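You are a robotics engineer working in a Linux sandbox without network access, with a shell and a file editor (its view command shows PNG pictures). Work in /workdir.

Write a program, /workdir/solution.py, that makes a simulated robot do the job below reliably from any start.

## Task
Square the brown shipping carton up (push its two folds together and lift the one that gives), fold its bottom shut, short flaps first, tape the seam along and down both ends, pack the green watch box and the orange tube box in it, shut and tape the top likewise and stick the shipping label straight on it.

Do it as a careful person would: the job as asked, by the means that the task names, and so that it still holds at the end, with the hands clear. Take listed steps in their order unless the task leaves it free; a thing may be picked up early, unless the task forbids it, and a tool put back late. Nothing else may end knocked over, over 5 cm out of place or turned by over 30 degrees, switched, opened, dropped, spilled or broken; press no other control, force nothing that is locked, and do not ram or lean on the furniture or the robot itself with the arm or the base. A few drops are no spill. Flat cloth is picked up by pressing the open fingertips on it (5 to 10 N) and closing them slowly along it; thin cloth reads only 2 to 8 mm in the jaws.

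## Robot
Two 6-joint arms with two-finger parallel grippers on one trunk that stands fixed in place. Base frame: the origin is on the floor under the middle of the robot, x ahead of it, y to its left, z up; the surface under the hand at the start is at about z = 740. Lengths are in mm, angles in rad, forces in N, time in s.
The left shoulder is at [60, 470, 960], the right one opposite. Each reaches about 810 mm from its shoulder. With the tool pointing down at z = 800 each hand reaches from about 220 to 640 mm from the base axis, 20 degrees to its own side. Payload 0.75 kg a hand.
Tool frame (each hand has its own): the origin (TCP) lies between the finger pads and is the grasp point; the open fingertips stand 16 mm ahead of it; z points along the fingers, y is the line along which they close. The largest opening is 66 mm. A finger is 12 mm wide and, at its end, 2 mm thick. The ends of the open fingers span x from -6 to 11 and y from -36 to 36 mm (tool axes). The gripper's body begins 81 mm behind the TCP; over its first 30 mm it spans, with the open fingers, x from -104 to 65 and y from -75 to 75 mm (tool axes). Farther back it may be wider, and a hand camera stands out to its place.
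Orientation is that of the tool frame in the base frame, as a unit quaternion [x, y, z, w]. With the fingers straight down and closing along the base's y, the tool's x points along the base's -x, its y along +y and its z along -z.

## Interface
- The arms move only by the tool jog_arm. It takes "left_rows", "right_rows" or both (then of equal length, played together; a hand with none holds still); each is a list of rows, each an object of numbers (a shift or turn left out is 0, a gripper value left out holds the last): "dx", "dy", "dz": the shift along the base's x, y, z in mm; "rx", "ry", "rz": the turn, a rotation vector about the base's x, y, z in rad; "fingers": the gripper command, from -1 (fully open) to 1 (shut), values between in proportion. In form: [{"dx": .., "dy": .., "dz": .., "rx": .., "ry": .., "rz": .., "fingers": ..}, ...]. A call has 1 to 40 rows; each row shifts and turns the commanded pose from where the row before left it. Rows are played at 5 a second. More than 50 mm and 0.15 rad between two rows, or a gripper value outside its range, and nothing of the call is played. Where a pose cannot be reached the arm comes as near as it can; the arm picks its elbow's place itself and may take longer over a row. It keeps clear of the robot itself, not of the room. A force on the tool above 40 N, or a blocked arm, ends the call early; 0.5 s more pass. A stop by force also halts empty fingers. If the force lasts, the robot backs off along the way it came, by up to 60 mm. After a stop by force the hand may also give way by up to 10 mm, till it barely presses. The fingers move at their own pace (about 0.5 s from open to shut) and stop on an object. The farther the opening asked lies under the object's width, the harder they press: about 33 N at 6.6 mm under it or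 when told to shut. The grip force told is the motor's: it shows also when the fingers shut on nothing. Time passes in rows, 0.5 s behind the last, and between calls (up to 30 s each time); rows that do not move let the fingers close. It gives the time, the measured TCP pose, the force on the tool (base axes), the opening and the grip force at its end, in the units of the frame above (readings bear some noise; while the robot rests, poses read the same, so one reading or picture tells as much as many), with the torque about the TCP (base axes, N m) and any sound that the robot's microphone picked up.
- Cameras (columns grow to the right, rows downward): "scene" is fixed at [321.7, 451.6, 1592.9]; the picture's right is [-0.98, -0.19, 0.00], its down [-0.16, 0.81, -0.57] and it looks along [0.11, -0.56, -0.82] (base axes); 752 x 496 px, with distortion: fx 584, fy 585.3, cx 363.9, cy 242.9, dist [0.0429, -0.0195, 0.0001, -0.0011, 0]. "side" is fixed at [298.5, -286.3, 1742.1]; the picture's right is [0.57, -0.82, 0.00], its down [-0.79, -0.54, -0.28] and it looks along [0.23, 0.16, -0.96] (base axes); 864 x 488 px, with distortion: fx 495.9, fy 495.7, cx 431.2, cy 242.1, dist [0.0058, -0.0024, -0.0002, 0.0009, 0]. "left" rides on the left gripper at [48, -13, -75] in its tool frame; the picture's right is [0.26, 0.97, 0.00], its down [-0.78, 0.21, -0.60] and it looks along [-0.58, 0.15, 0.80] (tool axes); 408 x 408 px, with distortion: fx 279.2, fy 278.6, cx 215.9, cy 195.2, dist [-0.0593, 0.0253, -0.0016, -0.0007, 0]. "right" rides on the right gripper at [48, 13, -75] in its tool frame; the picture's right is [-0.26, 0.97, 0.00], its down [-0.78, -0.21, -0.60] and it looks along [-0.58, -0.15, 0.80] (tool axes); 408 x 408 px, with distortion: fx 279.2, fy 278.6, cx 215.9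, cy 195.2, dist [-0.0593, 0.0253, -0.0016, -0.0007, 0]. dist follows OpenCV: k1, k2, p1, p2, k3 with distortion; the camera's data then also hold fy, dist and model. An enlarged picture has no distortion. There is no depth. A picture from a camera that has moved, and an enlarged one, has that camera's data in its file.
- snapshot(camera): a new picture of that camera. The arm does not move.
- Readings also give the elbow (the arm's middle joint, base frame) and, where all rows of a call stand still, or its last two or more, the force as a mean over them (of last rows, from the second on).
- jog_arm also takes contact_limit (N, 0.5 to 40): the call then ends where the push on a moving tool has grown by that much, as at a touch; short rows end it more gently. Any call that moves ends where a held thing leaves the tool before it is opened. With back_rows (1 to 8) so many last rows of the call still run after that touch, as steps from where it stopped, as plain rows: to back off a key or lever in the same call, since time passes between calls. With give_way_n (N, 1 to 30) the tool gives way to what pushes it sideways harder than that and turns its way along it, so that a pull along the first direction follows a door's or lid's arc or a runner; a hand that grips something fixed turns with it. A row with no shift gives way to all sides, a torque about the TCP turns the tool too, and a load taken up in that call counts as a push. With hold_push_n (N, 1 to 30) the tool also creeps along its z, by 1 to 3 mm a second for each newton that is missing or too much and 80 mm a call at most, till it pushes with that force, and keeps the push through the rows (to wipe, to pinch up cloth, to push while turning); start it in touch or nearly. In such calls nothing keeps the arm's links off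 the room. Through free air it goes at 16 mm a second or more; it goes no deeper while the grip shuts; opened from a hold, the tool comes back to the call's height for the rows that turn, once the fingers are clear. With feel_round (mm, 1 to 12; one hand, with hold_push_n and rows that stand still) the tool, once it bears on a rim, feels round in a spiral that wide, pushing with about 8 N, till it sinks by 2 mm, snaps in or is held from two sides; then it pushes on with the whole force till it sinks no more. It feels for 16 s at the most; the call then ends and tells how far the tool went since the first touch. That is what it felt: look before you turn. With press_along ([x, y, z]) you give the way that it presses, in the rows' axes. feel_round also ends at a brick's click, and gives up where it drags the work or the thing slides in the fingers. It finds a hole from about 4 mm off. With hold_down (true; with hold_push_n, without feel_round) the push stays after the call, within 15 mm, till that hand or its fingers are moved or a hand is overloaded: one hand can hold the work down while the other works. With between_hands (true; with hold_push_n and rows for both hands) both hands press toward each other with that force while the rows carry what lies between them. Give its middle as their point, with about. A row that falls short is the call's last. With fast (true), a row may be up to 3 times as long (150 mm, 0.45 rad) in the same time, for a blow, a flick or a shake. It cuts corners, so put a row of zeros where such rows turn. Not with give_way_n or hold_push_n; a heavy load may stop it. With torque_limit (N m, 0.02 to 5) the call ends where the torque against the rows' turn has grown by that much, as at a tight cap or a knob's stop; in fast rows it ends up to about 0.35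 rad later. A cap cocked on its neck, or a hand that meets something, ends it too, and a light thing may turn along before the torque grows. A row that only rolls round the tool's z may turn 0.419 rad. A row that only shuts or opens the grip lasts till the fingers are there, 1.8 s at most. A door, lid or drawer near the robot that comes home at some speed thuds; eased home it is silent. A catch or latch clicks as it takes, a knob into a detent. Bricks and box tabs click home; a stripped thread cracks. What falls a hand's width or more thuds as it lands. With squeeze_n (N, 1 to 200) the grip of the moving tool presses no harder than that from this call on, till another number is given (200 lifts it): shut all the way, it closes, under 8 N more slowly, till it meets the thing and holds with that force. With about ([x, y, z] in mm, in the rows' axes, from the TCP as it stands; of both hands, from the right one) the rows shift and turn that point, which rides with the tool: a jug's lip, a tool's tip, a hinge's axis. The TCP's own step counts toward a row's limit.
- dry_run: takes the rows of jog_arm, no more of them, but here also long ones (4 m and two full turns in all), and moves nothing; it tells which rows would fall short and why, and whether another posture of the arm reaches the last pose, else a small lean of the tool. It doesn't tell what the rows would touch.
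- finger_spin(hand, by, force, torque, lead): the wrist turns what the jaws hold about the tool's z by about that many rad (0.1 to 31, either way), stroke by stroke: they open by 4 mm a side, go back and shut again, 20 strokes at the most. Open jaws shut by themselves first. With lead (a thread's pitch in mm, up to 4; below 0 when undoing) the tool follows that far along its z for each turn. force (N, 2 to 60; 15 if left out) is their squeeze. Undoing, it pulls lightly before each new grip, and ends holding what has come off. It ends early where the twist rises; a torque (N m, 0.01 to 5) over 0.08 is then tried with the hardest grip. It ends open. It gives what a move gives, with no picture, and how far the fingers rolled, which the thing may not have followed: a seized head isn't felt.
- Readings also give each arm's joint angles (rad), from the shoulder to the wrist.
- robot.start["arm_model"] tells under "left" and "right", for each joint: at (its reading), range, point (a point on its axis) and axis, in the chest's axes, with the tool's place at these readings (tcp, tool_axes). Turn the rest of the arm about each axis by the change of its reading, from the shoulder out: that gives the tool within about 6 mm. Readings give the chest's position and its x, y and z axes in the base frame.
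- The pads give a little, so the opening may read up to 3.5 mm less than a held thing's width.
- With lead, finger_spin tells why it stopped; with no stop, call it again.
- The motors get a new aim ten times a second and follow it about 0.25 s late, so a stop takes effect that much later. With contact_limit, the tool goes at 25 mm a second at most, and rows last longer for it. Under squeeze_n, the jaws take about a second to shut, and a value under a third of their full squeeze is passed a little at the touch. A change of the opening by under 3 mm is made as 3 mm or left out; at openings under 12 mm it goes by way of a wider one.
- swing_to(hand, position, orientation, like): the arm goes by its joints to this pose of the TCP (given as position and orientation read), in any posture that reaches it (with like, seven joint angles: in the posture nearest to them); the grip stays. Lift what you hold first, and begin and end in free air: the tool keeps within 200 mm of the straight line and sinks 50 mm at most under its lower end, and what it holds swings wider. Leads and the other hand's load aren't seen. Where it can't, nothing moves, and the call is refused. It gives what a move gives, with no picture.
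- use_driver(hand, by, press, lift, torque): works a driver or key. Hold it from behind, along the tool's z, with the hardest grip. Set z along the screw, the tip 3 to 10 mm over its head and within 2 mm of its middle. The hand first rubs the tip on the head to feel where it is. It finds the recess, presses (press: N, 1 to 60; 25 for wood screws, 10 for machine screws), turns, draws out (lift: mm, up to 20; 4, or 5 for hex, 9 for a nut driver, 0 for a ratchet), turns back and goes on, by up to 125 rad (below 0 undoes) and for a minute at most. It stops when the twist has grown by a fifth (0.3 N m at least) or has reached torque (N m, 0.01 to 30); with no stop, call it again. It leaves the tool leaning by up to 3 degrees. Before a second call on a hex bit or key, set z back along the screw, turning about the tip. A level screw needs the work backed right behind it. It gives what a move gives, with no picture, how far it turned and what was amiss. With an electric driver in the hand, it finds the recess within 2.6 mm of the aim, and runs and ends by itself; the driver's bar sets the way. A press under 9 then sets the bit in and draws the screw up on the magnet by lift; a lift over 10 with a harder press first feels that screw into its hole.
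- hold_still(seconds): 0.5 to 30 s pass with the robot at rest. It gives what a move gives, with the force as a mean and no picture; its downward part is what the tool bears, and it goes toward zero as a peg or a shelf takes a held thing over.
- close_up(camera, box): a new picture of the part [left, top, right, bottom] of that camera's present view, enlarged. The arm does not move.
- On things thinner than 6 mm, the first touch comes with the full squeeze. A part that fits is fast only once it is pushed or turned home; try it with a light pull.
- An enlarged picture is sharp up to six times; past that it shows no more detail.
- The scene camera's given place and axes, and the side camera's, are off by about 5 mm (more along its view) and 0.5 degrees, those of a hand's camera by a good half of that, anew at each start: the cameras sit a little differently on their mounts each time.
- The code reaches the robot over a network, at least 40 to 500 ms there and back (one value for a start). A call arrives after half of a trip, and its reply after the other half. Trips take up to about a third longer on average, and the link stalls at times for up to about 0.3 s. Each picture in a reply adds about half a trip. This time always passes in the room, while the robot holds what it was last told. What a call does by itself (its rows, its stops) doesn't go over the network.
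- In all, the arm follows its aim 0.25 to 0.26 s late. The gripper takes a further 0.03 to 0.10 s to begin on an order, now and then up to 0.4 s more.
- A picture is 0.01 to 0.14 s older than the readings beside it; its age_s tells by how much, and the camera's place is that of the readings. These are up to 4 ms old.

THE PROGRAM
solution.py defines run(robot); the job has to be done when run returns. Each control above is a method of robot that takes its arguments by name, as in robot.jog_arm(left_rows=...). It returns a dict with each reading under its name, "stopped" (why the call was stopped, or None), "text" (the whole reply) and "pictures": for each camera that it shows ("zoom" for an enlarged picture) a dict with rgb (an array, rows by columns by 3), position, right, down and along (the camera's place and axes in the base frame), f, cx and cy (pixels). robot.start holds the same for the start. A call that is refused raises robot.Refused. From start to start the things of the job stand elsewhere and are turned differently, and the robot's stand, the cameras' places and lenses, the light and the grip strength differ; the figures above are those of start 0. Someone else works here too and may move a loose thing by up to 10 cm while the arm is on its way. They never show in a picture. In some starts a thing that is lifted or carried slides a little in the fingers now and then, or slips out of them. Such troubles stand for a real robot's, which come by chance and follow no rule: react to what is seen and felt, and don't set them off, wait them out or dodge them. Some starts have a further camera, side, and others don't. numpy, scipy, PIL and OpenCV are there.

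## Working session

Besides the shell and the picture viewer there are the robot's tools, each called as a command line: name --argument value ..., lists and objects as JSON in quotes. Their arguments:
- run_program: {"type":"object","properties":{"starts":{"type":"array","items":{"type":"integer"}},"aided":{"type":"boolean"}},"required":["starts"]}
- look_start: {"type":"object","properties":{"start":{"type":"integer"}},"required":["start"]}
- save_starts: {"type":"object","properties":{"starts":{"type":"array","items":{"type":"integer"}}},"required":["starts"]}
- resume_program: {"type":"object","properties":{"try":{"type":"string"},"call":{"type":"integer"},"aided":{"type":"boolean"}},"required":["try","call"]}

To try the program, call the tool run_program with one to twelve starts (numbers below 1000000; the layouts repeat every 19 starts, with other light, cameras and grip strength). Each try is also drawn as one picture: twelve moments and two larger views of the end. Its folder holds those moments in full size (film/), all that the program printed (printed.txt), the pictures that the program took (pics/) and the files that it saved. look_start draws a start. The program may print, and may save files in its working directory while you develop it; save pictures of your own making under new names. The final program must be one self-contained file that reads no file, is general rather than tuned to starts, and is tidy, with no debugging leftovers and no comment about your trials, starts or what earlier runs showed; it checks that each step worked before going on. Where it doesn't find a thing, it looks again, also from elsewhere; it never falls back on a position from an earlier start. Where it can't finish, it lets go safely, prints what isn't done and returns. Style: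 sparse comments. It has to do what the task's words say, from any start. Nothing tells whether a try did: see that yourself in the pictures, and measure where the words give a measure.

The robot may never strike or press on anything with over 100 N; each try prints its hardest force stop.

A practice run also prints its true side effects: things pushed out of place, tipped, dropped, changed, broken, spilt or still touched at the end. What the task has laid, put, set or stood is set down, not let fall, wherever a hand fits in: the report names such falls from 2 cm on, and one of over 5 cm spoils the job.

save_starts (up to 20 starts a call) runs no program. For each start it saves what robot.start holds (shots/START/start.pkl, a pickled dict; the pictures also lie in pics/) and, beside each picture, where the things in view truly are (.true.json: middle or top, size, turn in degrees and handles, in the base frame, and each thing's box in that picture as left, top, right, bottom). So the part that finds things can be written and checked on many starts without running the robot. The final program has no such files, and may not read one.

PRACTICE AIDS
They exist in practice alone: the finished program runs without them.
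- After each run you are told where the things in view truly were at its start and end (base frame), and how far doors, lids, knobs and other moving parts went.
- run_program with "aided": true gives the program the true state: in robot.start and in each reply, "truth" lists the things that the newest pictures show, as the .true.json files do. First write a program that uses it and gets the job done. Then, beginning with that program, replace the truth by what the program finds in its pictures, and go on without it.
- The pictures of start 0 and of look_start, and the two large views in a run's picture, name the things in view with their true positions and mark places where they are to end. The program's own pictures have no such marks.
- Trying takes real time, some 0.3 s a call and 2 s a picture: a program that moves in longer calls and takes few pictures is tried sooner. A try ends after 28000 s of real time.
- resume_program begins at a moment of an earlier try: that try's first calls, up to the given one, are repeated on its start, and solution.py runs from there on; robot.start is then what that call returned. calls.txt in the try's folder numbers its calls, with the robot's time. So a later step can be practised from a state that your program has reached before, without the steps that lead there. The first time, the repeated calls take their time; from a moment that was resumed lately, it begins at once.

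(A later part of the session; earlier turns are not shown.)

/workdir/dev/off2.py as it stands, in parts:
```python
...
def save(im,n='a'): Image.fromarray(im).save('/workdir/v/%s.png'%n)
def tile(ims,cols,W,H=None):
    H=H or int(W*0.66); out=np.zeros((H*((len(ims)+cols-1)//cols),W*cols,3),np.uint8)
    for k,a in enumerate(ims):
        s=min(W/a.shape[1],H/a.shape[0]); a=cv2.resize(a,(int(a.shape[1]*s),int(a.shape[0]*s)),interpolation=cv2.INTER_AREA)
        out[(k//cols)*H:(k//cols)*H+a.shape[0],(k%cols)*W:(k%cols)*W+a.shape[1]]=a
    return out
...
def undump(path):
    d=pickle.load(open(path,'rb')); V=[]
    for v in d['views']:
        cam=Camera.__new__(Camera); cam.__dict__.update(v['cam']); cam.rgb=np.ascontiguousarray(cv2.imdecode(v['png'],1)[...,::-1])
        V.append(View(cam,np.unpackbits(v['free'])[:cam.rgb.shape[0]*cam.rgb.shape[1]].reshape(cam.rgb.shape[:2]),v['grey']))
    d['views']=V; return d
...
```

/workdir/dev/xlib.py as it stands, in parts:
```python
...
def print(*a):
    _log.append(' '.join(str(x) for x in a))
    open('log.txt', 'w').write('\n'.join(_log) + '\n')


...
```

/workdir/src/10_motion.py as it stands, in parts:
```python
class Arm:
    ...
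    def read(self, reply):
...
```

View /workdir/runs/056_start0/film.png

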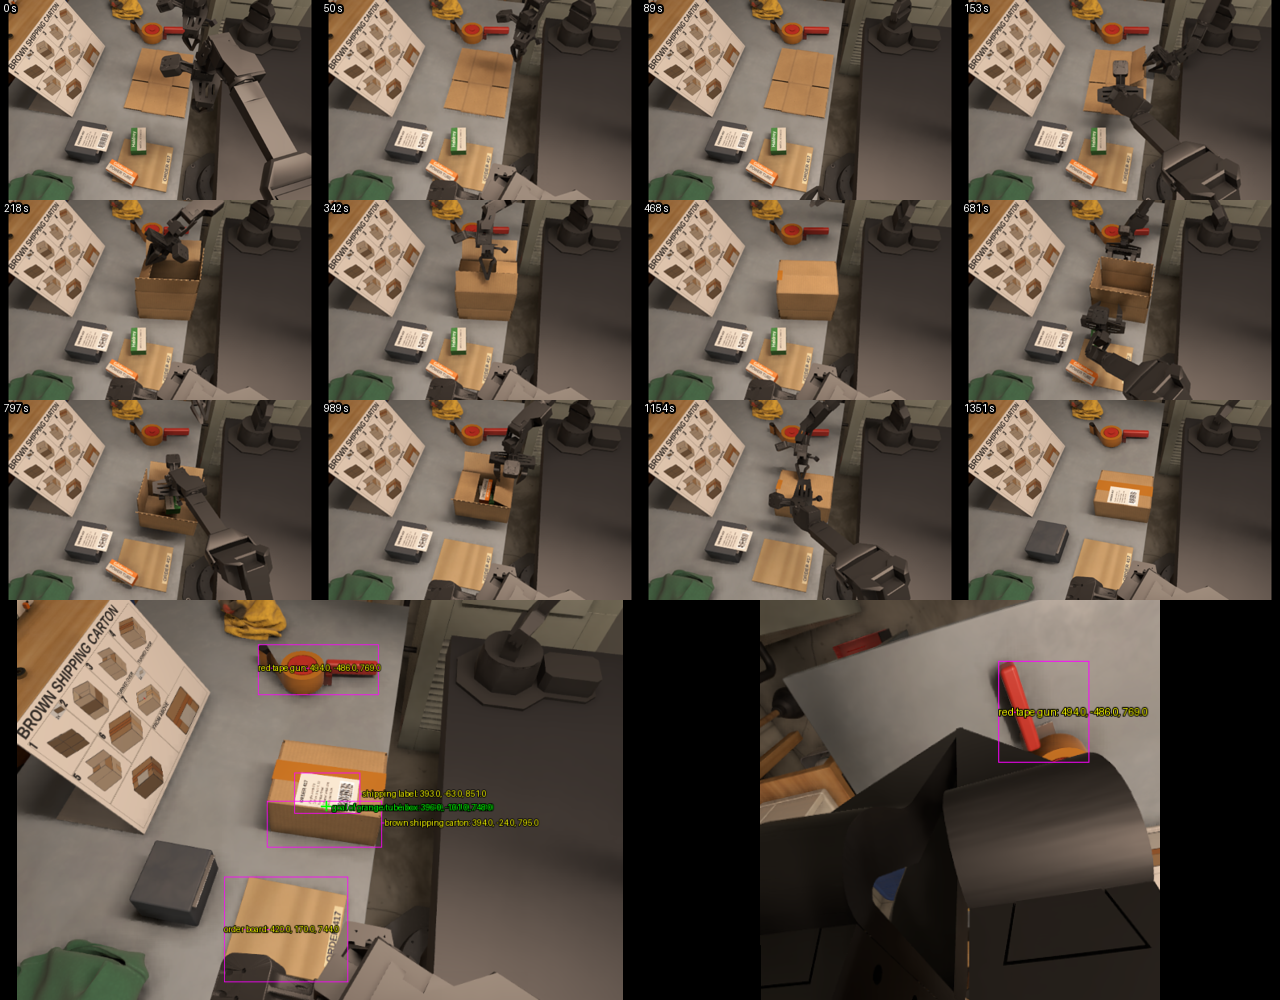

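```bash
cd /workdir; grep -vE "^ *(fold -?[0-9]|nip )|heard: rip" runs/056_start0/log.txt | cut -c1-170 | sed -n '/^88 11 73   t=545/,$p' | sed 's/ op 2[12].[0-9] .*//' | head -210
```

```text
88 11 73   t=545 L [ -5 -10   2] [-2  0 14] R [81 -3 13] [6 2 3]
      roller [86  0 14] off in gun [ 1  5 -3] turn [-0.2  1.   2. ] T [ 0.  -0.1  0.1]
70 11 65   t=548 L [ -5 -10   2] [-2  0 14] R [62 -1 12] [5 2 3]
      roller [66  1 13] off in gun [ 1  4 -2] turn [-0.1  0.7  1.6] T [-0.  -0.2  0. ]
aside      t=552 L [ 8 54  3] [ 2 -2 11] R [60 -1 13] [4 2 4]
      roller [65  2 14] off in gun [ 1  5 -3] turn [-0.2  1.1  2. ] T [ 0.1 -0.2  0.1]
36 11 60   t=554 L [ 8 53  3] [ 2 -1 11] R [25 -1 12] [4 2 4]
      roller [31  2 14] off in gun [ 1  6 -2] turn [-0.2  1.   2.2] T [ 0.  -0.2  0.1]
2 11 55    t=557 L [ 8 53  3] [ 2 -2 12] R [-7 -1 11] [4 3 2]
      roller [-3  0 14] off in gun [ 0  5 -2] turn [-0.2  0.8  2.1] T [-0.1 -0.3  0.1]
-31 11 50  t=559 L [ 8 53  3] [ 1 -2 12] R [-42  -1  11] [4 2 2]
      roller [-37   3  14] off in gun [ 1  5 -3] turn [-0.2  1.3  2.1] T [ 0.1 -0.3  0.1]
-65 11 46  t=562 L [ 8 54  3] [ 2 -2 11] R [-77  -1  11] [3 3 3]
      roller [-73   0  13] off in gun [ 0  5 -1] turn [-0.1  0.7  2. ] T [ 0.  -0.3  0.1]
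after      t=563 L [ 8 53  3] [ 0  0 10] R [-74   3   9] [2 3 2]
      roller [-71   4  14] off in gun [ 0  6 -1] turn [-0.1  0.8  2.5] T [ 0.1 -0.6  0.1]
-82 11 28  t=565 L [ 8 53  3] [ 0  0 11] R [-90  -4   8] [2 3 2]
      roller [-86  -2  14] off in gun [ 0  7 -1] turn [-0.2  0.9  2.9] T [ 0.2 -0.6  0.1]
-100 11 28 t=566 L [ 8 53  3] [ 0  0 11] R [-111    0    7] [-1  2  2]
      roller [-107    2   12] off in gun [ 0  6 -2] turn [-0.2  1.2  2.6] T [ 0.  -0.4  0.1]
-116 11 28 t=568 L [ 8 53  3] [-1  0 11] R [-125   -6   -2] [ 1  3 -4]
      roller [-124   -7    0] off in gun [0 3 1] turn [-0.   0.2  1.5] T [-0.1  0.3  0.1]
-120 0 28  t=569 L [ 8 53  3] [ 0 -1 11] R [-122   -5   -6] [-1  0 -1]
      roller [-121   -8   -2] off in gun [-1  4  2] turn [ 0.  -0.2  1.7] T [-0.1  0.6  0. ]
-116 -15 28 t=570 L [ 9 53  3] [ 1  0 10] R [-120   -2  -16] [-5 -1 -1]
      roller [-121   -5  -16] off in gun [0 0 3] turn [ 0.  -0.1  0.8] T [-0.2  1.   0. ]
-116 -35 28 t=572 L [ 9 53  2] [ 2  0 10] R [-121   -3  -36] [-4 -1 -3]
      roller [-121   -8  -35] off in gun [0 1 5] turn [ 0.1 -0.8  1.2] T [-0.2  0.9  0.1]
-116 -52 28 t=573 L [ 9 53  2] [ 1  0 11] R [-121    0  -54] [-5 -1 -2]
      roller [-121   -6  -53] off in gun [-1  1  6] turn [ 0.2 -1.   1. ] T [-0.2  0.9 -0.1]
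near leg   t=573 L [ 9 53  2] [ 1  0 11] R [-121    0  -54] [-5 -1 -2]
      roller [-121   -6  -53] off in gun [-1  1  6] turn [ 0.2 -1.   1. ] T [-0.2  0.9 -0.1]
  NOTE heard: snap
taped      t=575 L [ 8 53  3] [ 1  0 11] R [-153    1   44] [ 0  1 -7]
      roller [-154   -4   44] off in gun [-1  0  5] turn [ 0.1 -0.6  0.8] T [0.  0.3 0.1]
gun down   t=588 L [ 9 53  2] [ 1 -1 11]
  fit  views 3 clear 0.34 shown 3.0 err [0 0 0] -0 skew 0 [  2 -36   2 -18]
  VISION FAIL
seen       t=600 R [   5 -134   97] [-1  0 -2] op 65.9 [395 -97 922] yaw 11 tilt 0 skew -0 [90 90 90 90] [0 2 0 1]
  TAPE whole True
== 5 turn the carton over t=612 calls 372 cpu 53
  choose left <lambda> room 17.5 () [ 0.8   0.6   2.06  2.5   1.06 -2.88]
  choose right <lambda> room 20.0 () [ 0.13  0.61  2.05  1.43  1.46 -2.73]
  fit? views 4 clear 0.34 shown 2.3 err [0 0 0] -0 skew 0 [  2 -32   0 -18]
squeezed   t=636 L [-35  81 -40] [-4 15  4] R [-34 -79 -42] [  4 -11  -2] op 65.9 [397 -99 922] yaw 11 tilt 0 skew -0 [90 90 90 90] [0 0 0 1]
over       t=640 L [452 -11 902] [-4 11  1] R [ 445 -171  902] [ 2 -9  0] op 65.9 bbf=90 btf=1 fbf=90 lbf=90 lw=90 rbf=90 rw=90 [array([437.89, -15.94, 868.  ]), -21.5868
down       t=642 L [450 -11 884] [-4 12  2] R [ 445 -171  884] [ -3 -10   4] op 65.9 bbf=90 btf=1 fbf=90 lbf=90 lw=90 rbf=90 rw=90 [array([436.89, -14.95, 850.  ]), -25.5
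  choose left <lambda> room 14.6 () [ 0.63  0.75  1.84 -0.97 -1.21 -1.14]
  choose right <lambda> room 20.0 () [ 0.15  0.63  2.2  -1.46 -1.54 -1.33]
squeezed   t=672 L [382 -15 884] [-3 13  4] R [ 381 -175  882] [ -3 -10   2] op 65.9 bbf=90 btf=1 fbf=90 lbf=90 lw=90 rbf=90 rw=90 [array([437.91, -18.94, 849.  ]), 92.41
over       t=677 L [37 81  1] [-3 12  2] R [ 32 -79   7] [ -4 -10   1] op 65.9 [402 -96 868] yaw 1 tilt 2 skew 0 [0 1 0 2] [90 90 90 90]
down       t=679 L [36 82  2] [-3 12  2] R [ 32 -79   7] [ -4 -10   1] op 65.9 [405 -96 850] yaw 0 tilt 1 skew 0 [0 1 0 2] [90 90 90 90]
turned     t=682 L [ 35 112   4] [ 4 -2 -3] R [  31 -108    5] [ 3  2 -4] op 65.9 [405 -96 848] yaw 1 tilt 0 skew 0 [0 1 0 1] [90 90 90 90]
  fit  views 3 clear 0.47 shown 2.9 err [ 1 -1  0] -1 skew -0 [ 0 -1  0  1]
seen       t=699 R [  46 -154  286] [ 0  1 -1] op 65.9 [405 -96 848] yaw 1 tilt 0 skew 0 [0 1 0 1] [90 90 90 90]
== 6 open its top t=699 calls 410 cpu 60
  choose left fold room 20.0 (0, -1, 0) [0.81 0.63 1.18 0.67 0.91 0.49]
  choose right fold room 20.0 (0, 1, 0) [ 0.48  0.21  1.86  0.84  0.88 -0.1 ]
  fit? views 2 clear 0.47 shown 1.1 err [ 1 -2  0] 1 skew 2 [ 2 -1  0  1]
creased    t=732 L [  1  95 122] [ 0 -1 -3] R [ -2 -98 124] [ 0  0 -3] op 0.0 [405 -96 848] yaw 1 tilt 0 skew 0 [  0 -32   0 -35] [90 90 90 90]
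  fit  views 3 clear 0.49 shown 2.9 err [ 1 -2  0] -1 skew -0 [0 0 0 1]
seen       t=737 R [ -60 -163  193] [3 0 0] op 65.9 [405 -96 848] yaw 1 tilt 0 skew 0 [  0 -32   0 -35] [90 90 90 90]
== 7 pack the green box t=737 calls 433 cpu 64
  match green   [458 104]  -77 views 3 clear 0.48 shown 2.6 like 0.93 err [2 0] 0
  planned ('green', np.float64(1.9), 'left', array([-0.31, -0.  , -0.95]), array([405.81, -97.19,   0.01]), array([369., -50.,   0.]))
  match green   [458 104]  -76 views 3 clear 0.45 shown 1.8 like 0.87 err [2 0] 0
gripped    t=761 L [ 56 206 -57] [-5  6  0] op 65.9 [405 -96 848] yaw 1 tilt 0 skew 0 [  0 -32   0 -35] [90 90 90 90]
       green [ 55. 199. -78.] -76.58687526245022 0 orang [ 85. 321. -80.] 162.41312473754977 0 op 54.8 10.2
lifted     t=763 L [ 51 208  -4] [ 0 -1 -5] op 65.9 [405 -96 848] yaw 1 tilt 0 skew 0 [  0 -32   0 -35] [90 90 90 90]
       green [ 50. 203. -28.] -75.58687526245022 4 orang [ 85. 321. -80.] 162.41312473754977 0 op 54.8 9.8
  choose right slide room 20.0 (0, -1) [ 0.35  0.15  1.94  0.67  0.96 -0.12]
  fit? views 3 clear 0.46 shown 1.9 err [ 1 -1  0] 0 skew 2 [2 0 0 1]
  fit  views 3 clear 0.49 shown 2.3 err [1 0 0] -1 skew -0 [ 0 -1  0  0]
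seen       t=783 R [ -65 -220  207] [ 0  0 -2] op 65.9 [366 -50 848] yaw 1 tilt 0 skew 0 [  0 -31   0 -34] [90 90 90 90]
low        t=802 L [ -4 -17 -45] [ 0 -1  0] R [ -66 -220  210] [ 2  0 -1] op 65.9 [366 -50 848] yaw 1 tilt 0 skew 0 [  0 -31   0 -34] [90 90 90 90]
       green [ -5. -15. -75.] 105.41312473754978 5 orang [120. 276. -80.] 162.41312473754977 0 op 54.8 9.4
set        t=804 L [ -4 -19 -51] [-1  3 10] R [ -67 -219  210] [ 0  1 -1] op 65.9 [367 -51 848] yaw 1 tilt 0 skew 0 [  0 -31   0 -34] [90 90 90 90]
       green [ -5. -16. -80.] 105.41312473754978 0 orang [119. 277. -80.] 162.41312473754977 0 op 54.8 10.5
packed     t=811 L [ -3 -14 141] [-2  5 -1] R [ -67 -219  211] [0 0 0] op 65.9 [367 -51 848] yaw 1 tilt 0 skew 0 [  0 -31   0 -34] [90 90 90 90]
       green [ -5. -16. -80.] 105.41312473754978 0 orang [119. 277. -80.] 162.41312473754977 0 op 62.9 0.0
  fit  views 3 clear 0.49 shown 3.0 err [ 1 -1  0] -1 skew -0 [ 0  1  0 -2]
seen       t=814 R [ -67 -219  211] [1 0 0] op 65.9 [367 -51 848] yaw 1 tilt 0 skew 0 [  0 -31   0 -34] [90 90 90 90]
== 8 pack the orange box t=814 calls 481 cpu 74
  match orange  [486 226]  162 views 3 clear 0.63 shown 2.8 like 0.88 err [ 3 -1] -1
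  planned ('orange', np.float64(8.6), 'left', array([-0.41, -0.  , -0.91]), array([367.84, -51.97,   0.  ]), array([367.84, -51.97,   0.  ]))
  match orange  [488 228]  162 views 2 clear 0.66 shown 1.2 like 0.78 err [4 1] -1
gripped    t=842 L [128 279 -67] [ 2 -2  0] op 65.9 [367 -51 848] yaw 1 tilt 0 skew 0 [  0 -31   0 -34] [90 90 90 90]
       green [ -5. -16. -80.] 105.41312473754978 0 orang [119. 278. -80.] 163.41312473754977 0 op 37.0 8.7
lifted     t=844 L [127 280   5] [ 1  0 -4] op 65.9 [367 -51 848] yaw 1 tilt 0 skew 0 [  0 -31   0 -34] [90 90 90 90]
       green [ -5. -16. -80.] 105.41312473754978 0 orang [118. 279.  -8.] 163.41312473754977 0 op 37.0 8.6
low        t=857 L [ -4 -15  -8] [ 1 -1  1] op 65.9 [367 -51 848] yaw 1 tilt 0 skew 0 [  0 -31   0 -34] [90 90 90 90]
       green [ -5. -16. -80.] 105.41312473754978 0 orang [ -4. -11. -20.] 90.41312473754978 1 op 37.0 8.1
set        t=859 L [ -4 -15 -23] [-1  1  1] op 65.9 [367 -51 848] yaw 1 tilt 0 skew 0 [  0 -31   0 -34] [90 90 90 90]
       green [ -5. -16. -80.] 105.41312473754978 0 orang [ -3. -11. -36.] 90.41312473754978 1 op 37.0 8.7
packed     t=864 L [ -3 -15 135] [-4  8 -1] op 65.9 [367 -51 848] yaw 1 tilt 0 skew 0 [  0 -31   0 -34] [90 90 90 90]
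       green [ -5. -16. -80.] 105.41312473754978 0 orang [ -3. -11. -40.] 90.41312473754978 0 op 46.2 0.0
  fit  views 3 clear 0.48 shown 3.0 err [ 0 -1  0] -1 skew -0 [0 1 0 0]
seen       t=870 R [ -89 -199  213] [1 0 2] op 65.9 [367 -51 848] yaw 1 tilt 0 skew 0 [  0 -31   0 -34] [90 90 90 90]
  choose right slide room 20.0 (0, -1) [0.51 0.09 2.01 0.68 0.85 0.01]
  fit? views 3 clear 0.46 shown 2.3 err [0 0 0] -1 skew -0 [0 1 0 0]
  fit  views 3 clear 0.50 shown 3.0 err [ 0 -1  0] -1 skew -0 [ 0 -1  0  0]
seen       t=889 R [ -31 -240  210] [ 1  0 -2] op 65.9 [402 -99 848] yaw 1 tilt 0 skew 0 [  0 -31   0 -34] [90 90 90 90]
== 9 fold the far short flap of the top t=889 calls 531 cpu 83
  choose right fold room 10.1 (0, -1, 0) [ 0.85  0.54  1.34 -0.74  0.84 -0.43]
  fit? views 2 clear 0.50 shown 1.1 err [ 0 -1  0] -1 skew -0 [ 0 -1  0  0]
creased    t=922 R [55  0 66] [ 0  1 -3] op 0.0 [ 401 -100  848] yaw 1 tilt 0 skew 0 [ 65 -31   0 -34] [90 90 90 90]
  fit  views 3 clear 0.49 shown 2.9 err [ 0 -1  0] -0 skew -0 [ 1 -1  0  0]
seen       t=924 R [-140  -12  187] [ 0  0 -2] op 65.9 [ 401 -100  848] yaw 1 tilt 0 skew 0 [ 65 -31   0 -34] [90 90 90 90]
  choose right straddle room 20.0 (10, -1, 0) [ 0.67  0.69  1.02  0.12  1.31 -1.01]
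  fit? views 3 clear 0.50 shown 1.8 err [ 0 -1  0] -1 skew -0 [-1 -1  0  2]
astride    t=938 R [ 80  -3 -35] [2 1 4] op 59.9 [ 401 -100  848] yaw 1 tilt 0 skew 0 [122 -31   0 -34] [90 90 90 90]
  NOTE stopped in row 4 (right hand): the held thing left the tool; the commanded pose is now the measured one
  NOTE stopped in row 5 (right hand): the held thing left the tool; the commanded pose is now the measured one
nipped     t=947 R [85  0 48] [ 1  0 -2] op 60.3 [398 -99 848] yaw 1 tilt 0 skew 0 [ 91 -31   0 -34] [90 90 90 90]
  fit  views 3 clear 0.49 shown 2.9 err [ 0 -1  0] -0 skew -0 [ 1 -1  0  0]
seen       t=950 R [  26 -210  231] [6 2 2] op 65.9 [398 -99 848] yaw 1 tilt 0 skew 0 [ 91 -31   0 -34] [90 90 90 90]
== 10 fold the near short flap of the top t=950 calls 572 cpu 92
  choose right fold room 20.0 (0, 1, 12) [ 0.81  0.56  1.31  0.48  1.79 -0.88]
  fit? views 1 clear 0.47 shown 0.8 err [ 0 -1  0] -1 skew -0 [-5 -1  0  2]
creased    t=979 R [-55 -12  69] [ 0  0 -3] op 0.0 [398 -98 848] yaw 2 tilt 0 skew 0 [ 91 -31  62 -34] [90 90 90 90]
  fit  views 3 clear 0.51 shown 2.9 err [ 0 -1  0] -1 skew -0 [-5 -1 -2  0]
seen       t=982 R [ -17 -157  241] [6 2 2] op 65.9 [398 -98 848] yaw 2 tilt 0 skew 0 [ 91 -31  62 -34] [90 90 90 90]
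  choose right straddle room 20.0 (-10, 1, 0) [ 0.93  0.28  1.71  0.11  1.01 -0.8 ]
  fit? views 3 clear 0.46 shown 1.7 err [ 1 -1  0] -1 skew -0 [ 1 -1 -2  0]
astride    t=995 R [-82  -1 -35] [0 1 6] op 59.9 [398 -98 848] yaw 2 tilt 0 skew 0 [ 91 -31 124 -34] [90 90 90 90]
  NOTE stopped in row 4 (right hand): the held thing left the tool; the commanded pose is now the measured one
  NOTE stopped in row 5 (right hand): the held thing left the tool; the commanded pose is now the measured one
nipped     t=1003 R [-86  -4  45] [ 0  0 -3] op 60.3 [401 -99 848] yaw 1 tilt 0 skew 0 [ 91 -31  89 -34] [90 90 90 90]
  fit  views 3 clear 0.45 shown 2.9 err [ 1 -1  0] -1 skew -0 [ 1 -1 -3  0]
seen       t=1007 R [-208    9  222] [ 0  1 -2] op 65.9 [401 -99 848] yaw 1 tilt 0 skew 0 [ 91 -31  89 -34] [90 90 90 90]
== 11 fold the long flaps of the top and tape them t=1007 calls 610 cpu 100
  choose left push room 20.0 (0, -1) [ 0.61  0.62  1.83  1.92  0.99 -0.91]
  choose right push room 20.0 (0, -1) [0.09 0.54 2.05 1.49 1.31 2.07]
  fit? views 2 clear 0.44 shown 2.0 err [ 1 -1  0] -1 skew -2 [ 1 -1 -3  0]
folded     t=1043 L [-2 22  3] [-1  2  5] R [ 24 -23   3] [-5 -4 14] op 0.0 [ 402 -102  848] yaw 2 tilt 0 skew 0 [91 89 90 90] [90 90 90 90]
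palm       t=1046 L [  0 -18   2] [-2  5 13] R [ 24 -23   3] [-4 -4 11] op 0.0 [ 402 -102  848] yaw 2 tilt 0 skew 0 [92 87 92 90] [90 90 90 90]
  fit  views 3 clear 0.46 shown 2.2 err [-1 -2  0] -0 skew -0 [ 0 -3 -2  0]
seen       t=1050 L [  0 -17   2] [-2  5 12] R [  62 -165  149] [ 0  1 -3] op 65.9 [ 402 -103  848] yaw 2 tilt 0 skew 0 [92 87 92 90] [90 90 90 90]
  match gun     [ 497 -492]   12 views 4 clear 0.55 shown 3.7 like 0.74 err [-2  2] 0
  match gun     [ 496 -489]    9 views 4 clear 0.54 shown 2.6 like 0.89 err [-2  5] -2
gun        t=1078 L [  0 -18   2] [ 0  3 11]
      roller [ 225 -415  110] off in gun [3 7 0] turn [-0.1  0.5  2.3] T [-0.2  0.2 -0.1]
ready      t=1086 L [  0 -18   2] [ 0 -2 16] R [143  -3 -63] [ 2  2 -4]
      roller [146   4 -64] off in gun [ 1  3 -8] turn [-0.4  2.   1.4] T [ 0.   0.1 -0.1]
116 -52 80 t=1089 L [  0 -18   2] [ 0  0 16] R [109   0 -60] [11  3 -5]
      roller [122   8 -61] off in gun [ 3 13 -8] turn [-0.4  2.2  4.5] T [ 0.  -0.6  0.1]
  NOTE heard: snap, rip
116 -36 80 t=1090 L [  0 -18   2] [-1  0 16] R [107  -2 -43] [ 6  1 -7]
      roller [121   8 -44] off in gun [  4  14 -10] turn [-0.5  2.9  4.5] T [ 0.1 -0.7 -0.1]
116 -20 80 t=1092 L [  0 -18   2] [-1  0 17] R [107  -3 -21] [ 6  0 -8]
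      roller [123   7 -22] off in gun [  4  15 -10] turn [-0.5  2.8  5.1] T [ 0.1 -0.7 -0.1]
116 -5 80  t=1093 L [  0 -18   2] [-1  0 15] R [107  -4  -7] [ 8  1 -6]
      roller [121   7  -8] off in gun [  4  14 -11] turn [-0.5  3.   4.7] T [ 0.1 -0.5  0.1]
116 6 80   t=1094 L [  0 -18   2] [ 0 -1 15] R [100  -1  10] [ 3  0 -6]
      roller [114  10   8] off in gun [  3  13 -11] turn [-0.6  3.1  4.7] T [ 0.1 -0.4 -0.1]
113 12 79  t=1096 L [  0 -18   2] [ 0  0 15] R [100  -2  10] [ 8  3 -4]
      roller [114   8   9] off in gun [  3  14 -10] turn [-0.5  2.9  4.9] T [-0.1 -0.1  0.1]
113 12 79  t=1096 L [  0 -18   2] [-1 -1 16] R [100  -1  15] [ 8  3 -4]
      roller [111   9  13] off in gun [  3  11 -10] turn [-0.5  2.7  3.8] T [-0.1 -0.2 -0. ]
102 12 77  t=1098 L [  0 -18   2] [ 0  0 14] R [100  -5  15] [ 8  3 -1]
      roller [110   8  13] off in gun [  3  10 -13] turn [-0.7  3.8  3.5] T [ 0.  -0.2  0.1]
88 11 73   t=1100 L [  0 -18   2] [-2 -1 15] R [ 99 -15   7] [10  2  0]
      roller [116  -1   7] off in gun [  5  16 -15] turn [-0.8  4.4  5.3] T [ 0.  -0.7  0. ]
70 11 69   t=1102 L [  0 -18   2] [-2  0 16] R [ 86 -12   2] [11  3 -2] op 23.3 [ 402 -103  848] yaw 2 tilt 0 skew 0 [92 87 92 90] [90 90 90 90]
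      roller [115   3   8] off in gun [  5  28 -16] turn [-0.9  4.7  8.7] T [ 0.1 -1.   0. ]
TROUBLE the roller caught on the far corner
trouble    t=1102 L [  0 -18   2] [-2  0 16] R [ 86 -12   2] [11  3 -2] op 23.3 [ 402 -103  848] yaw 2 tilt 0 skew 0 [92 87 92 90] [90 90 90 90]
      roller [115   3   8] off in gun [  5  28 -16] turn [-0.9  4.7  8.7] T [ 0.1 -1.   0. ]
  NOTE heard: snap
gun down   t=1114 L [  0 -18   2] [ 1 -3 14]
  fit  views 3 clear 0.37 shown 3.0 err [ 1 -1  0] -0 skew -0 [  1  -3 -90  -8]
  VISION FAIL
seen       t=1131 R [  22 -169   86] [0 0 2] op 65.5 [399 -98 848] yaw 2 tilt 0 skew 0 [91 87 90 90] [90 90 90 90]
  choose left push room 20.0 (0, -1) [ 0.84  0.7   1.4   1.27  0.61 -0.07]
  choose right push room 20.0 (0, 1) [ 0.49  0.43  1.83  1.11  0.82 -0.42]
  fit? views 2 clear 0.38 shown 1.3 err [ 1 -1  0] -0 skew 0 [  7  -5 -86 -18]
folded     t=1158 L [-9 20  6] [-1  1  5] R [ 20 -21   3] [-1 -1  8] op 0.0 [399 -98 848] yaw 2 tilt 0 skew 0 [91 87 90 90] [90 90 90 90]
palm       t=1161 L [ -5 -21   2] [-5  7 11] R [ 20 -22   3] [2 0 7] op 0.0 [399 -98 848] yaw 2 tilt 0 skew 0 [91 88 91 90] [90 90 90 90]
  fit  views 3 clear 0.45 shown 2.1 err [-1 -1  0] -0 skew 0 [ -1  -4  -7 -22]
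  VISION FAIL
seen       t=1165 L [ -5 -21   2] [-3  6 11] R [ -25 -198  136] [-4  0 -1] op 65.9 [399 -98 848] yaw 2 tilt 0 skew 0 [91 88 91 90] [90 90 90 90]
  match gun     [ 495 -483]   11 views 4 clear 0.52 shown 3.7 like 0.84 err [-3  3] 0
  match gun     [ 496 -482]   10 views 4 clear 0.54 shown 2.6 like 0.89 err [-2  5] -2
gun        t=1189 L [ -5 -21   2] [-1  4 11]
      roller [ 226 -414  109] off in gun [ 0  5 -2] turn [-0.1  0.6  1.7] T [-0.2  0.2 -0.1]
ready      t=1197 L [ -5 -21   2] [-3  0 14] R [142   0 -66] [ 8  3 -5]
      roller [146   2 -65] off in gun [-1  4 -2] turn [-0.1  0.6  1.9] T [0.1 0.1 0. ]
116 -52 80 t=1199 L [ -5 -21   2] [-4  2 17] R [109   1 -58] [11  4 -5]
      roller [119   4 -57] off in gun [ 1 10 -3] turn [-0.2  1.   3.5] T [ 0.  -0.7  0. ]
  NOTE heard: snap, rip
116 -36 80 t=1201 L [ -5 -21   2] [-4  3 15] R [108   1 -42] [ 5  0 -8]
      roller [120   6 -40] off in gun [ 1 12 -5] turn [-0.3  1.5  4.3] T [ 0.1 -0.8 -0.1]
116 -20 80 t=1202 L [ -5 -21   2] [-4  3 16] R [108   1 -23] [ 5  1 -8]
      roller [120   6 -21] off in gun [ 0 13 -5] turn [-0.2  1.4  4.3] T [ 0.1 -0.8 -0.1]
116 -5 80  t=1203 L [ -5 -21   2] [-4  4 17] R [107   1  -5] [ 5  0 -8]
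      roller [122   4  -3] off in gun [ 1 14 -2] turn [-0.1  0.7  4.8] T [ 0.1 -0.8 -0.1]
116 6 80   t=1204 L [ -5 -21   2] [-4  3 16] R [99  4  7] [ 3  1 -6]
      roller [113   6   8] off in gun [ 1 14 -2] turn [-0.1  0.6  4.6] T [ 0.1 -0.4 -0.1]
113 12 79  t=1206 L [ -5 -21   2] [-4  2 15] R [93  6 16] [ 7  2 -1]
      roller [99 12 16] off in gun [ 1  6 -6] turn [-0.3  1.9  2.2] T [-0.1  0.1  0.1]
102 12 77  t=1207 L [ -5 -21   2] [-3  3 15] R [88  2 16] [6 3 0]
      roller [95  9 16] off in gun [ 1  6 -7] turn [-0.4  2.2  2.3] T [0.1 0.1 0.1]
88 11 73   t=1209 L [ -5 -21   2] [-3  2 15] R [84 -2 12] [5 2 5]
      roller [90  4 14] off in gun [ 1  7 -6] turn [-0.3  1.7  2.5] T [-0.1 -0.1  0.1]
70 11 69   t=1211 L [ -5 -21   2] [-3  2 15] R [68 -1 12] [4 2 4]
      roller [75  1 14] off in gun [ 0  8 -2] turn [-0.2  0.9  2.8] T [-0.  -0.3  0.1]
aside      t=1215 L [11 48  2] [ 1 -2 15] R [67 -1 11] [3 2 4]
      roller [71  2 13] off in gun [ 0  5 -3] turn [-0.2  0.9  2. ] T [ 0.  -0.3  0.1]
37 11 67   t=1217 L [11 48  2] [ 1 -3 14] R [32 -1 11] [5 1 4]
      roller [38  0 13] off in gun [ 0  7 -1] turn [-0.1  0.5  2.5] T [-0.  -0.3  0.1]
```

```bash
cd /workdir; cut -c1-150 runs/056_start0/log.txt | sed -n '/^ready      t=1197/,$p' | grep -v "roller \[" | sed 's/ op 2[12].[0-9] .*//' | head -70
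```

```text
ready      t=1197 L [ -5 -21   2] [-3  0 14] R [142   0 -66] [ 8  3 -5]
  NOTE heard: rip
116 -52 80 t=1199 L [ -5 -21   2] [-4  2 17] R [109   1 -58] [11  4 -5]
  NOTE heard: snap, rip
116 -36 80 t=1201 L [ -5 -21   2] [-4  3 15] R [108   1 -42] [ 5  0 -8]
  NOTE heard: rip
116 -20 80 t=1202 L [ -5 -21   2] [-4  3 16] R [108   1 -23] [ 5  1 -8]
  NOTE heard: rip
116 -5 80  t=1203 L [ -5 -21   2] [-4  4 17] R [107   1  -5] [ 5  0 -8]
116 6 80   t=1204 L [ -5 -21   2] [-4  3 16] R [99  4  7] [ 3  1 -6]
113 12 79  t=1206 L [ -5 -21   2] [-4  2 15] R [93  6 16] [ 7  2 -1]
102 12 77  t=1207 L [ -5 -21   2] [-3  3 15] R [88  2 16] [6 3 0]
  NOTE heard: rip
88 11 73   t=1209 L [ -5 -21   2] [-3  2 15] R [84 -2 12] [5 2 5]
  NOTE heard: rip
70 11 69   t=1211 L [ -5 -21   2] [-3  2 15] R [68 -1 12] [4 2 4]
aside      t=1215 L [11 48  2] [ 1 -2 15] R [67 -1 11] [3 2 4]
  NOTE heard: rip
37 11 67   t=1217 L [11 48  2] [ 1 -3 14] R [32 -1 11] [5 1 4]
  NOTE heard: rip
4 11 66    t=1219 L [11 48  2] [ 1 -2 14] R [-1  0 11] [4 2 2]
  NOTE heard: rip
-29 11 64  t=1221 L [11 48  2] [ 2 -2 14] R [-35   1  10] [4 2 4]
  NOTE heard: rip
-62 11 62  t=1223 L [11 48  2] [ 1 -2 14] R [-66   0  10] [4 2 3]
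  NOTE heard: rip
-95 11 61  t=1225 L [11 48  2] [ 1 -2 14] R [-101    1   10] [3 3 2]
after      t=1227 L [11 48  2] [ 0 -2 15] R [-106    3    9] [1 2 2]
-100 11 28 t=1230 L [11 48  2] [ 1 -2 14] R [-111    0    4] [-2  1  3]
-116 11 28 t=1231 L [11 48  2] [ 0 -1 15] R [-123   -7   -4] [ 1 -3 -4]
-120 0 28  t=1232 L [11 48  2] [ 1 -3 13] R [-122   -4   -9] [-1 -4 -3]
  NOTE heard: rip
-116 -15 28 t=1234 L [11 48  2] [ 2 -3 13] R [-121    3  -19] [-8 -1 -1]
  NOTE heard: rip
-116 -35 28 t=1235 L [11 48  2] [ 0 -3 13] R [-120    0  -38] [-7  2  0]
  NOTE heard: snap, rip
-116 -52 28 t=1236 L [11 48  2] [ 1 -2 14] R [-119   -1  -56] [-7  1 -1]
near leg   t=1236 L [11 48  2] [ 1 -2 14] R [-119   -1  -56] [-7  1 -1]
  NOTE heard: snap
taped      t=1239 L [11 48  2] [ 1 -2 14] R [-148    1   43] [ 0  0 -7]
gun down   t=1252 L [11 48  2] [ 2 -4 13]
  fit  views 3 clear 0.37 shown 3.0 err [-2 -1  0] -0 skew 0 [  5 -20   1 -30]
  VISION FAIL
seen       t=1264 R [  71 -100   32] [-4 -1 -1] op 65.9 [399 -98 848] yaw 2 tilt 0 skew -0 [91 90 91 90] [90 90 90 90]
  TAPE whole False
== 12 stick the label on t=1275 calls 780 cpu 116
  match label   [607 143]    0 views 2 clear 0.68 shown 2.0 like 0.92 err [ 2 -2] -0
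  choose left peel room 18.7 (1,) [ 0.93  0.79  1.82 -1.96  1.07  1.03]
at label   t=1293 L [171 234 -34] [ 4 -3 -3] op 65.9 [399 -98 848] yaw 2 tilt 0 skew -0 [91 90 91 90] [90 90 90 90]
pinched    t=1295 L [172 234 -27] [ 3 -2 -2] op 65.9 [399 -98 848] yaw 2 tilt 0 skew -0 [91 90 91 90] [90 90 90 90]
peeled     t=1296 L [177 234 -18] [-8  6  4] op 65.9 [399 -98 848] yaw 2 tilt 0 skew -0 [91 90 91 90] [90 90 90 90]
peeled     t=1299 L [200 231  49] [ 0  1 -2] op 65.9 [399 -98 848] yaw 2 tilt 0 skew -0 [91 90 91 90] [90 90 90 90]
peeled     t=1301 L [207 231  75] [ 0  0 -3] op 65.9 [399 -98 848] yaw 2 tilt 0 skew -0 [91 90 91 90] [90 90 90 90]
  choose left lower room 16.3 () [ 1.22  0.93  0.54 -0.72  1.48 -0.33]
laying     t=1306 L [ -2  37 120] [ 3 -7  2] op 65.9 [399 -98 848] yaw 2 tilt 0 skew -0 [91 90 91 90] [90 90 90 90]
      label {'centre': array([421.22, -61.06, 930.  ]), 'yaw': -88.58687526245022, 'tilt': 56, 'size': [76.0, 114.0, 0.0], 'foot_top_z': [885.0, 976.0
laying     t=1309 L [-2 39 81] [ 1  0 -4] op 65.9 [399 -98 848] yaw 2 tilt 0 skew -0 [91 90 91 90] [90 90 90 90]
      label {'centre': array([422.2 , -58.06, 894.  ]), 'yaw': -87.58687526245022, 'tilt': 54, 'size': [76.0, 114.0, 0.0], 'foot_top_z': [850.0, 939.0
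laying     t=1312 L [-14  39  77] [ 3 -8 -1] op 65.9 [399 -98 848] yaw 2 tilt 0 skew -0 [91 90 91 90] [90 90 90 90]
      label {'centre': array([413.2 , -59.12, 891.  ]), 'yaw': -87.58687526245022, 'tilt': 49, 'size': [76.0, 114.0, 0.0], 'foot_top_z': [850.0, 933.0
laying     t=1314 L [-31  39  57] [-2  7  1] op 65.9 [399 -98 848] yaw 2 tilt 0 skew -0 [91 90 91 90] [90 90 90 90]
      label {'centre': array([405.21, -60.18, 881.  ]), 'yaw': -87.58687526245022, 'tilt': 34, 'size': [76.0, 114.0, 0.0], 'foot_top_z': [850.0, 913.0
laying     t=1317 L [-41  39  28] [ 2 -7  0] op 65.9 [399 -98 848] yaw 2 tilt 0 skew -0 [91 90 91 90] [90 90 90 90]
      label {'centre': array([400.2 , -59.22, 866.  ]), 'yaw': -87.58687526245022, 'tilt': 14, 'size': [76.0, 114.0, 0.0], 'foot_top_z': [850.0, 883.0
laying     t=1320 L [-42  39  17] [-1  8  1] op 65.9 [399 -97 848] yaw 2 tilt 0 skew -0 [91 90 91 90] [90 90 90 90]
      label {'centre': array([399.2 , -59.22, 861.  ]), 'yaw': -87.58687526245022, 'tilt': 0, 'size': [76.0, 114.0, 0.0], 'foot_top_z': [849.0, 872.0]
  choose right press room 20.0 (90, 1) [ 0.77  0.61  1.21  0.19  1.15 -0.99]
laying     t=1327 L [-42  39  16] [0 2 2] R [33 37  6] [-4 -4 11] op 0.0 [399 -97 848] yaw 3 tilt 0 skew -0 [91 90 91 90] [90 90 90 90]
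      label {'centre': array([399.2 , -59.22, 861.  ]), 'yaw': -87.58687526245022, 'tilt': 0, 'size': [76.0, 114.0, 0.0], 'foot_top_z': [849.0, 872.0]
laying     t=1329 L [-42  39  14] [-1  4  0] R [33 37  6] [-3 -3 12] op 0.0 [399 -97 848] yaw 3 tilt 0 skew -0 [91 90 91 90] [90 90 90 90]
```

```bash
cd /workdir; ls runs/056_start0/*.pkl | tr '\n' ' ' | sed 's/runs\/056_start0\///g'; cat > /tmp/t1.py <<'E'
exec(open('/workdir/dev/off2.py').read())
ims=[]
for f in sorted(glob.glob('runs/056_start0/d*_tape.pkl')):
    d=undump(f); ims.append(d['views'][0].cam.rgb); print(f,d['x'])
save(tile(ims,4,408,408))
E
python3 /tmp/t1.py
```

```text
ck00.pkl ck01.pkl ck02.pkl ck03.pkl ck04.pkl ck05.pkl ck06.pkl ck07.pkl ck08.pkl ck09.pkl ck10.pkl ck11.pkl ck12.pkl d001_flat.pkl d002_leaflet.pkl d003_flat.pkl d004_gun.pkl d005_label.pkl d006_green.pkl d007_orange.pkl d008_board.pkl d009_leaflet.pkl d010_flat.pkl d011_flap.pkl d012_flat.pkl d013_flat.pkl d014_flap.pkl d015_flat.pkl d016_carton.pkl d017_carton.pkl d018_carton.pkl d019_carton.pkl d020_carton.pkl d021_carton.pkl d022_carton.pkl d023_carton.pkl d024_carton.pkl d025_carton.pkl d026_carton.pkl d027_carton.pkl d028_carton.pkl d029_gun.pkl d030_gun.pkl d031_carton.pkl d032_carton.pkl d033_carton.pkl d034_gun.pkl d035_gun.pkl d036_carton.pkl d037_tape.pkl d038_tape.pkl d039_carton.pkl d040_carton.pkl d041_carton.pkl d042_carton.pkl d043_green.pkl d044_green.pkl d045_carton.pkl d046_carton.pkl d047_carton.pkl d048_orange.pkl d049_orange.pkl d050_carton.pkl d051_carton.pkl d052_carton.pkl d053_carton.pkl d054_carton.pkl d055_carton.pkl d056_carton.pkl d057_carton.pkl d058_carton.pkl d059_carton.pkl d060_carton.pkl d061_carton.pkl d062_carton.pkl d063_gun.pkl d064_gun.pkl d065_carton.pkl d066_carton.pkl d067_carton.pkl d068_gun.pkl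 d069_gun.pkl d070_carton.pkl d071_tape.pkl d072_tape.pkl d073_label.pkl runs/056_start0/d037_tape.pkl 1
runs/056_start0/d038_tape.pkl -1
runs/056_start0/d071_tape.pkl 1
runs/056_start0/d072_tape.pkl -1
```

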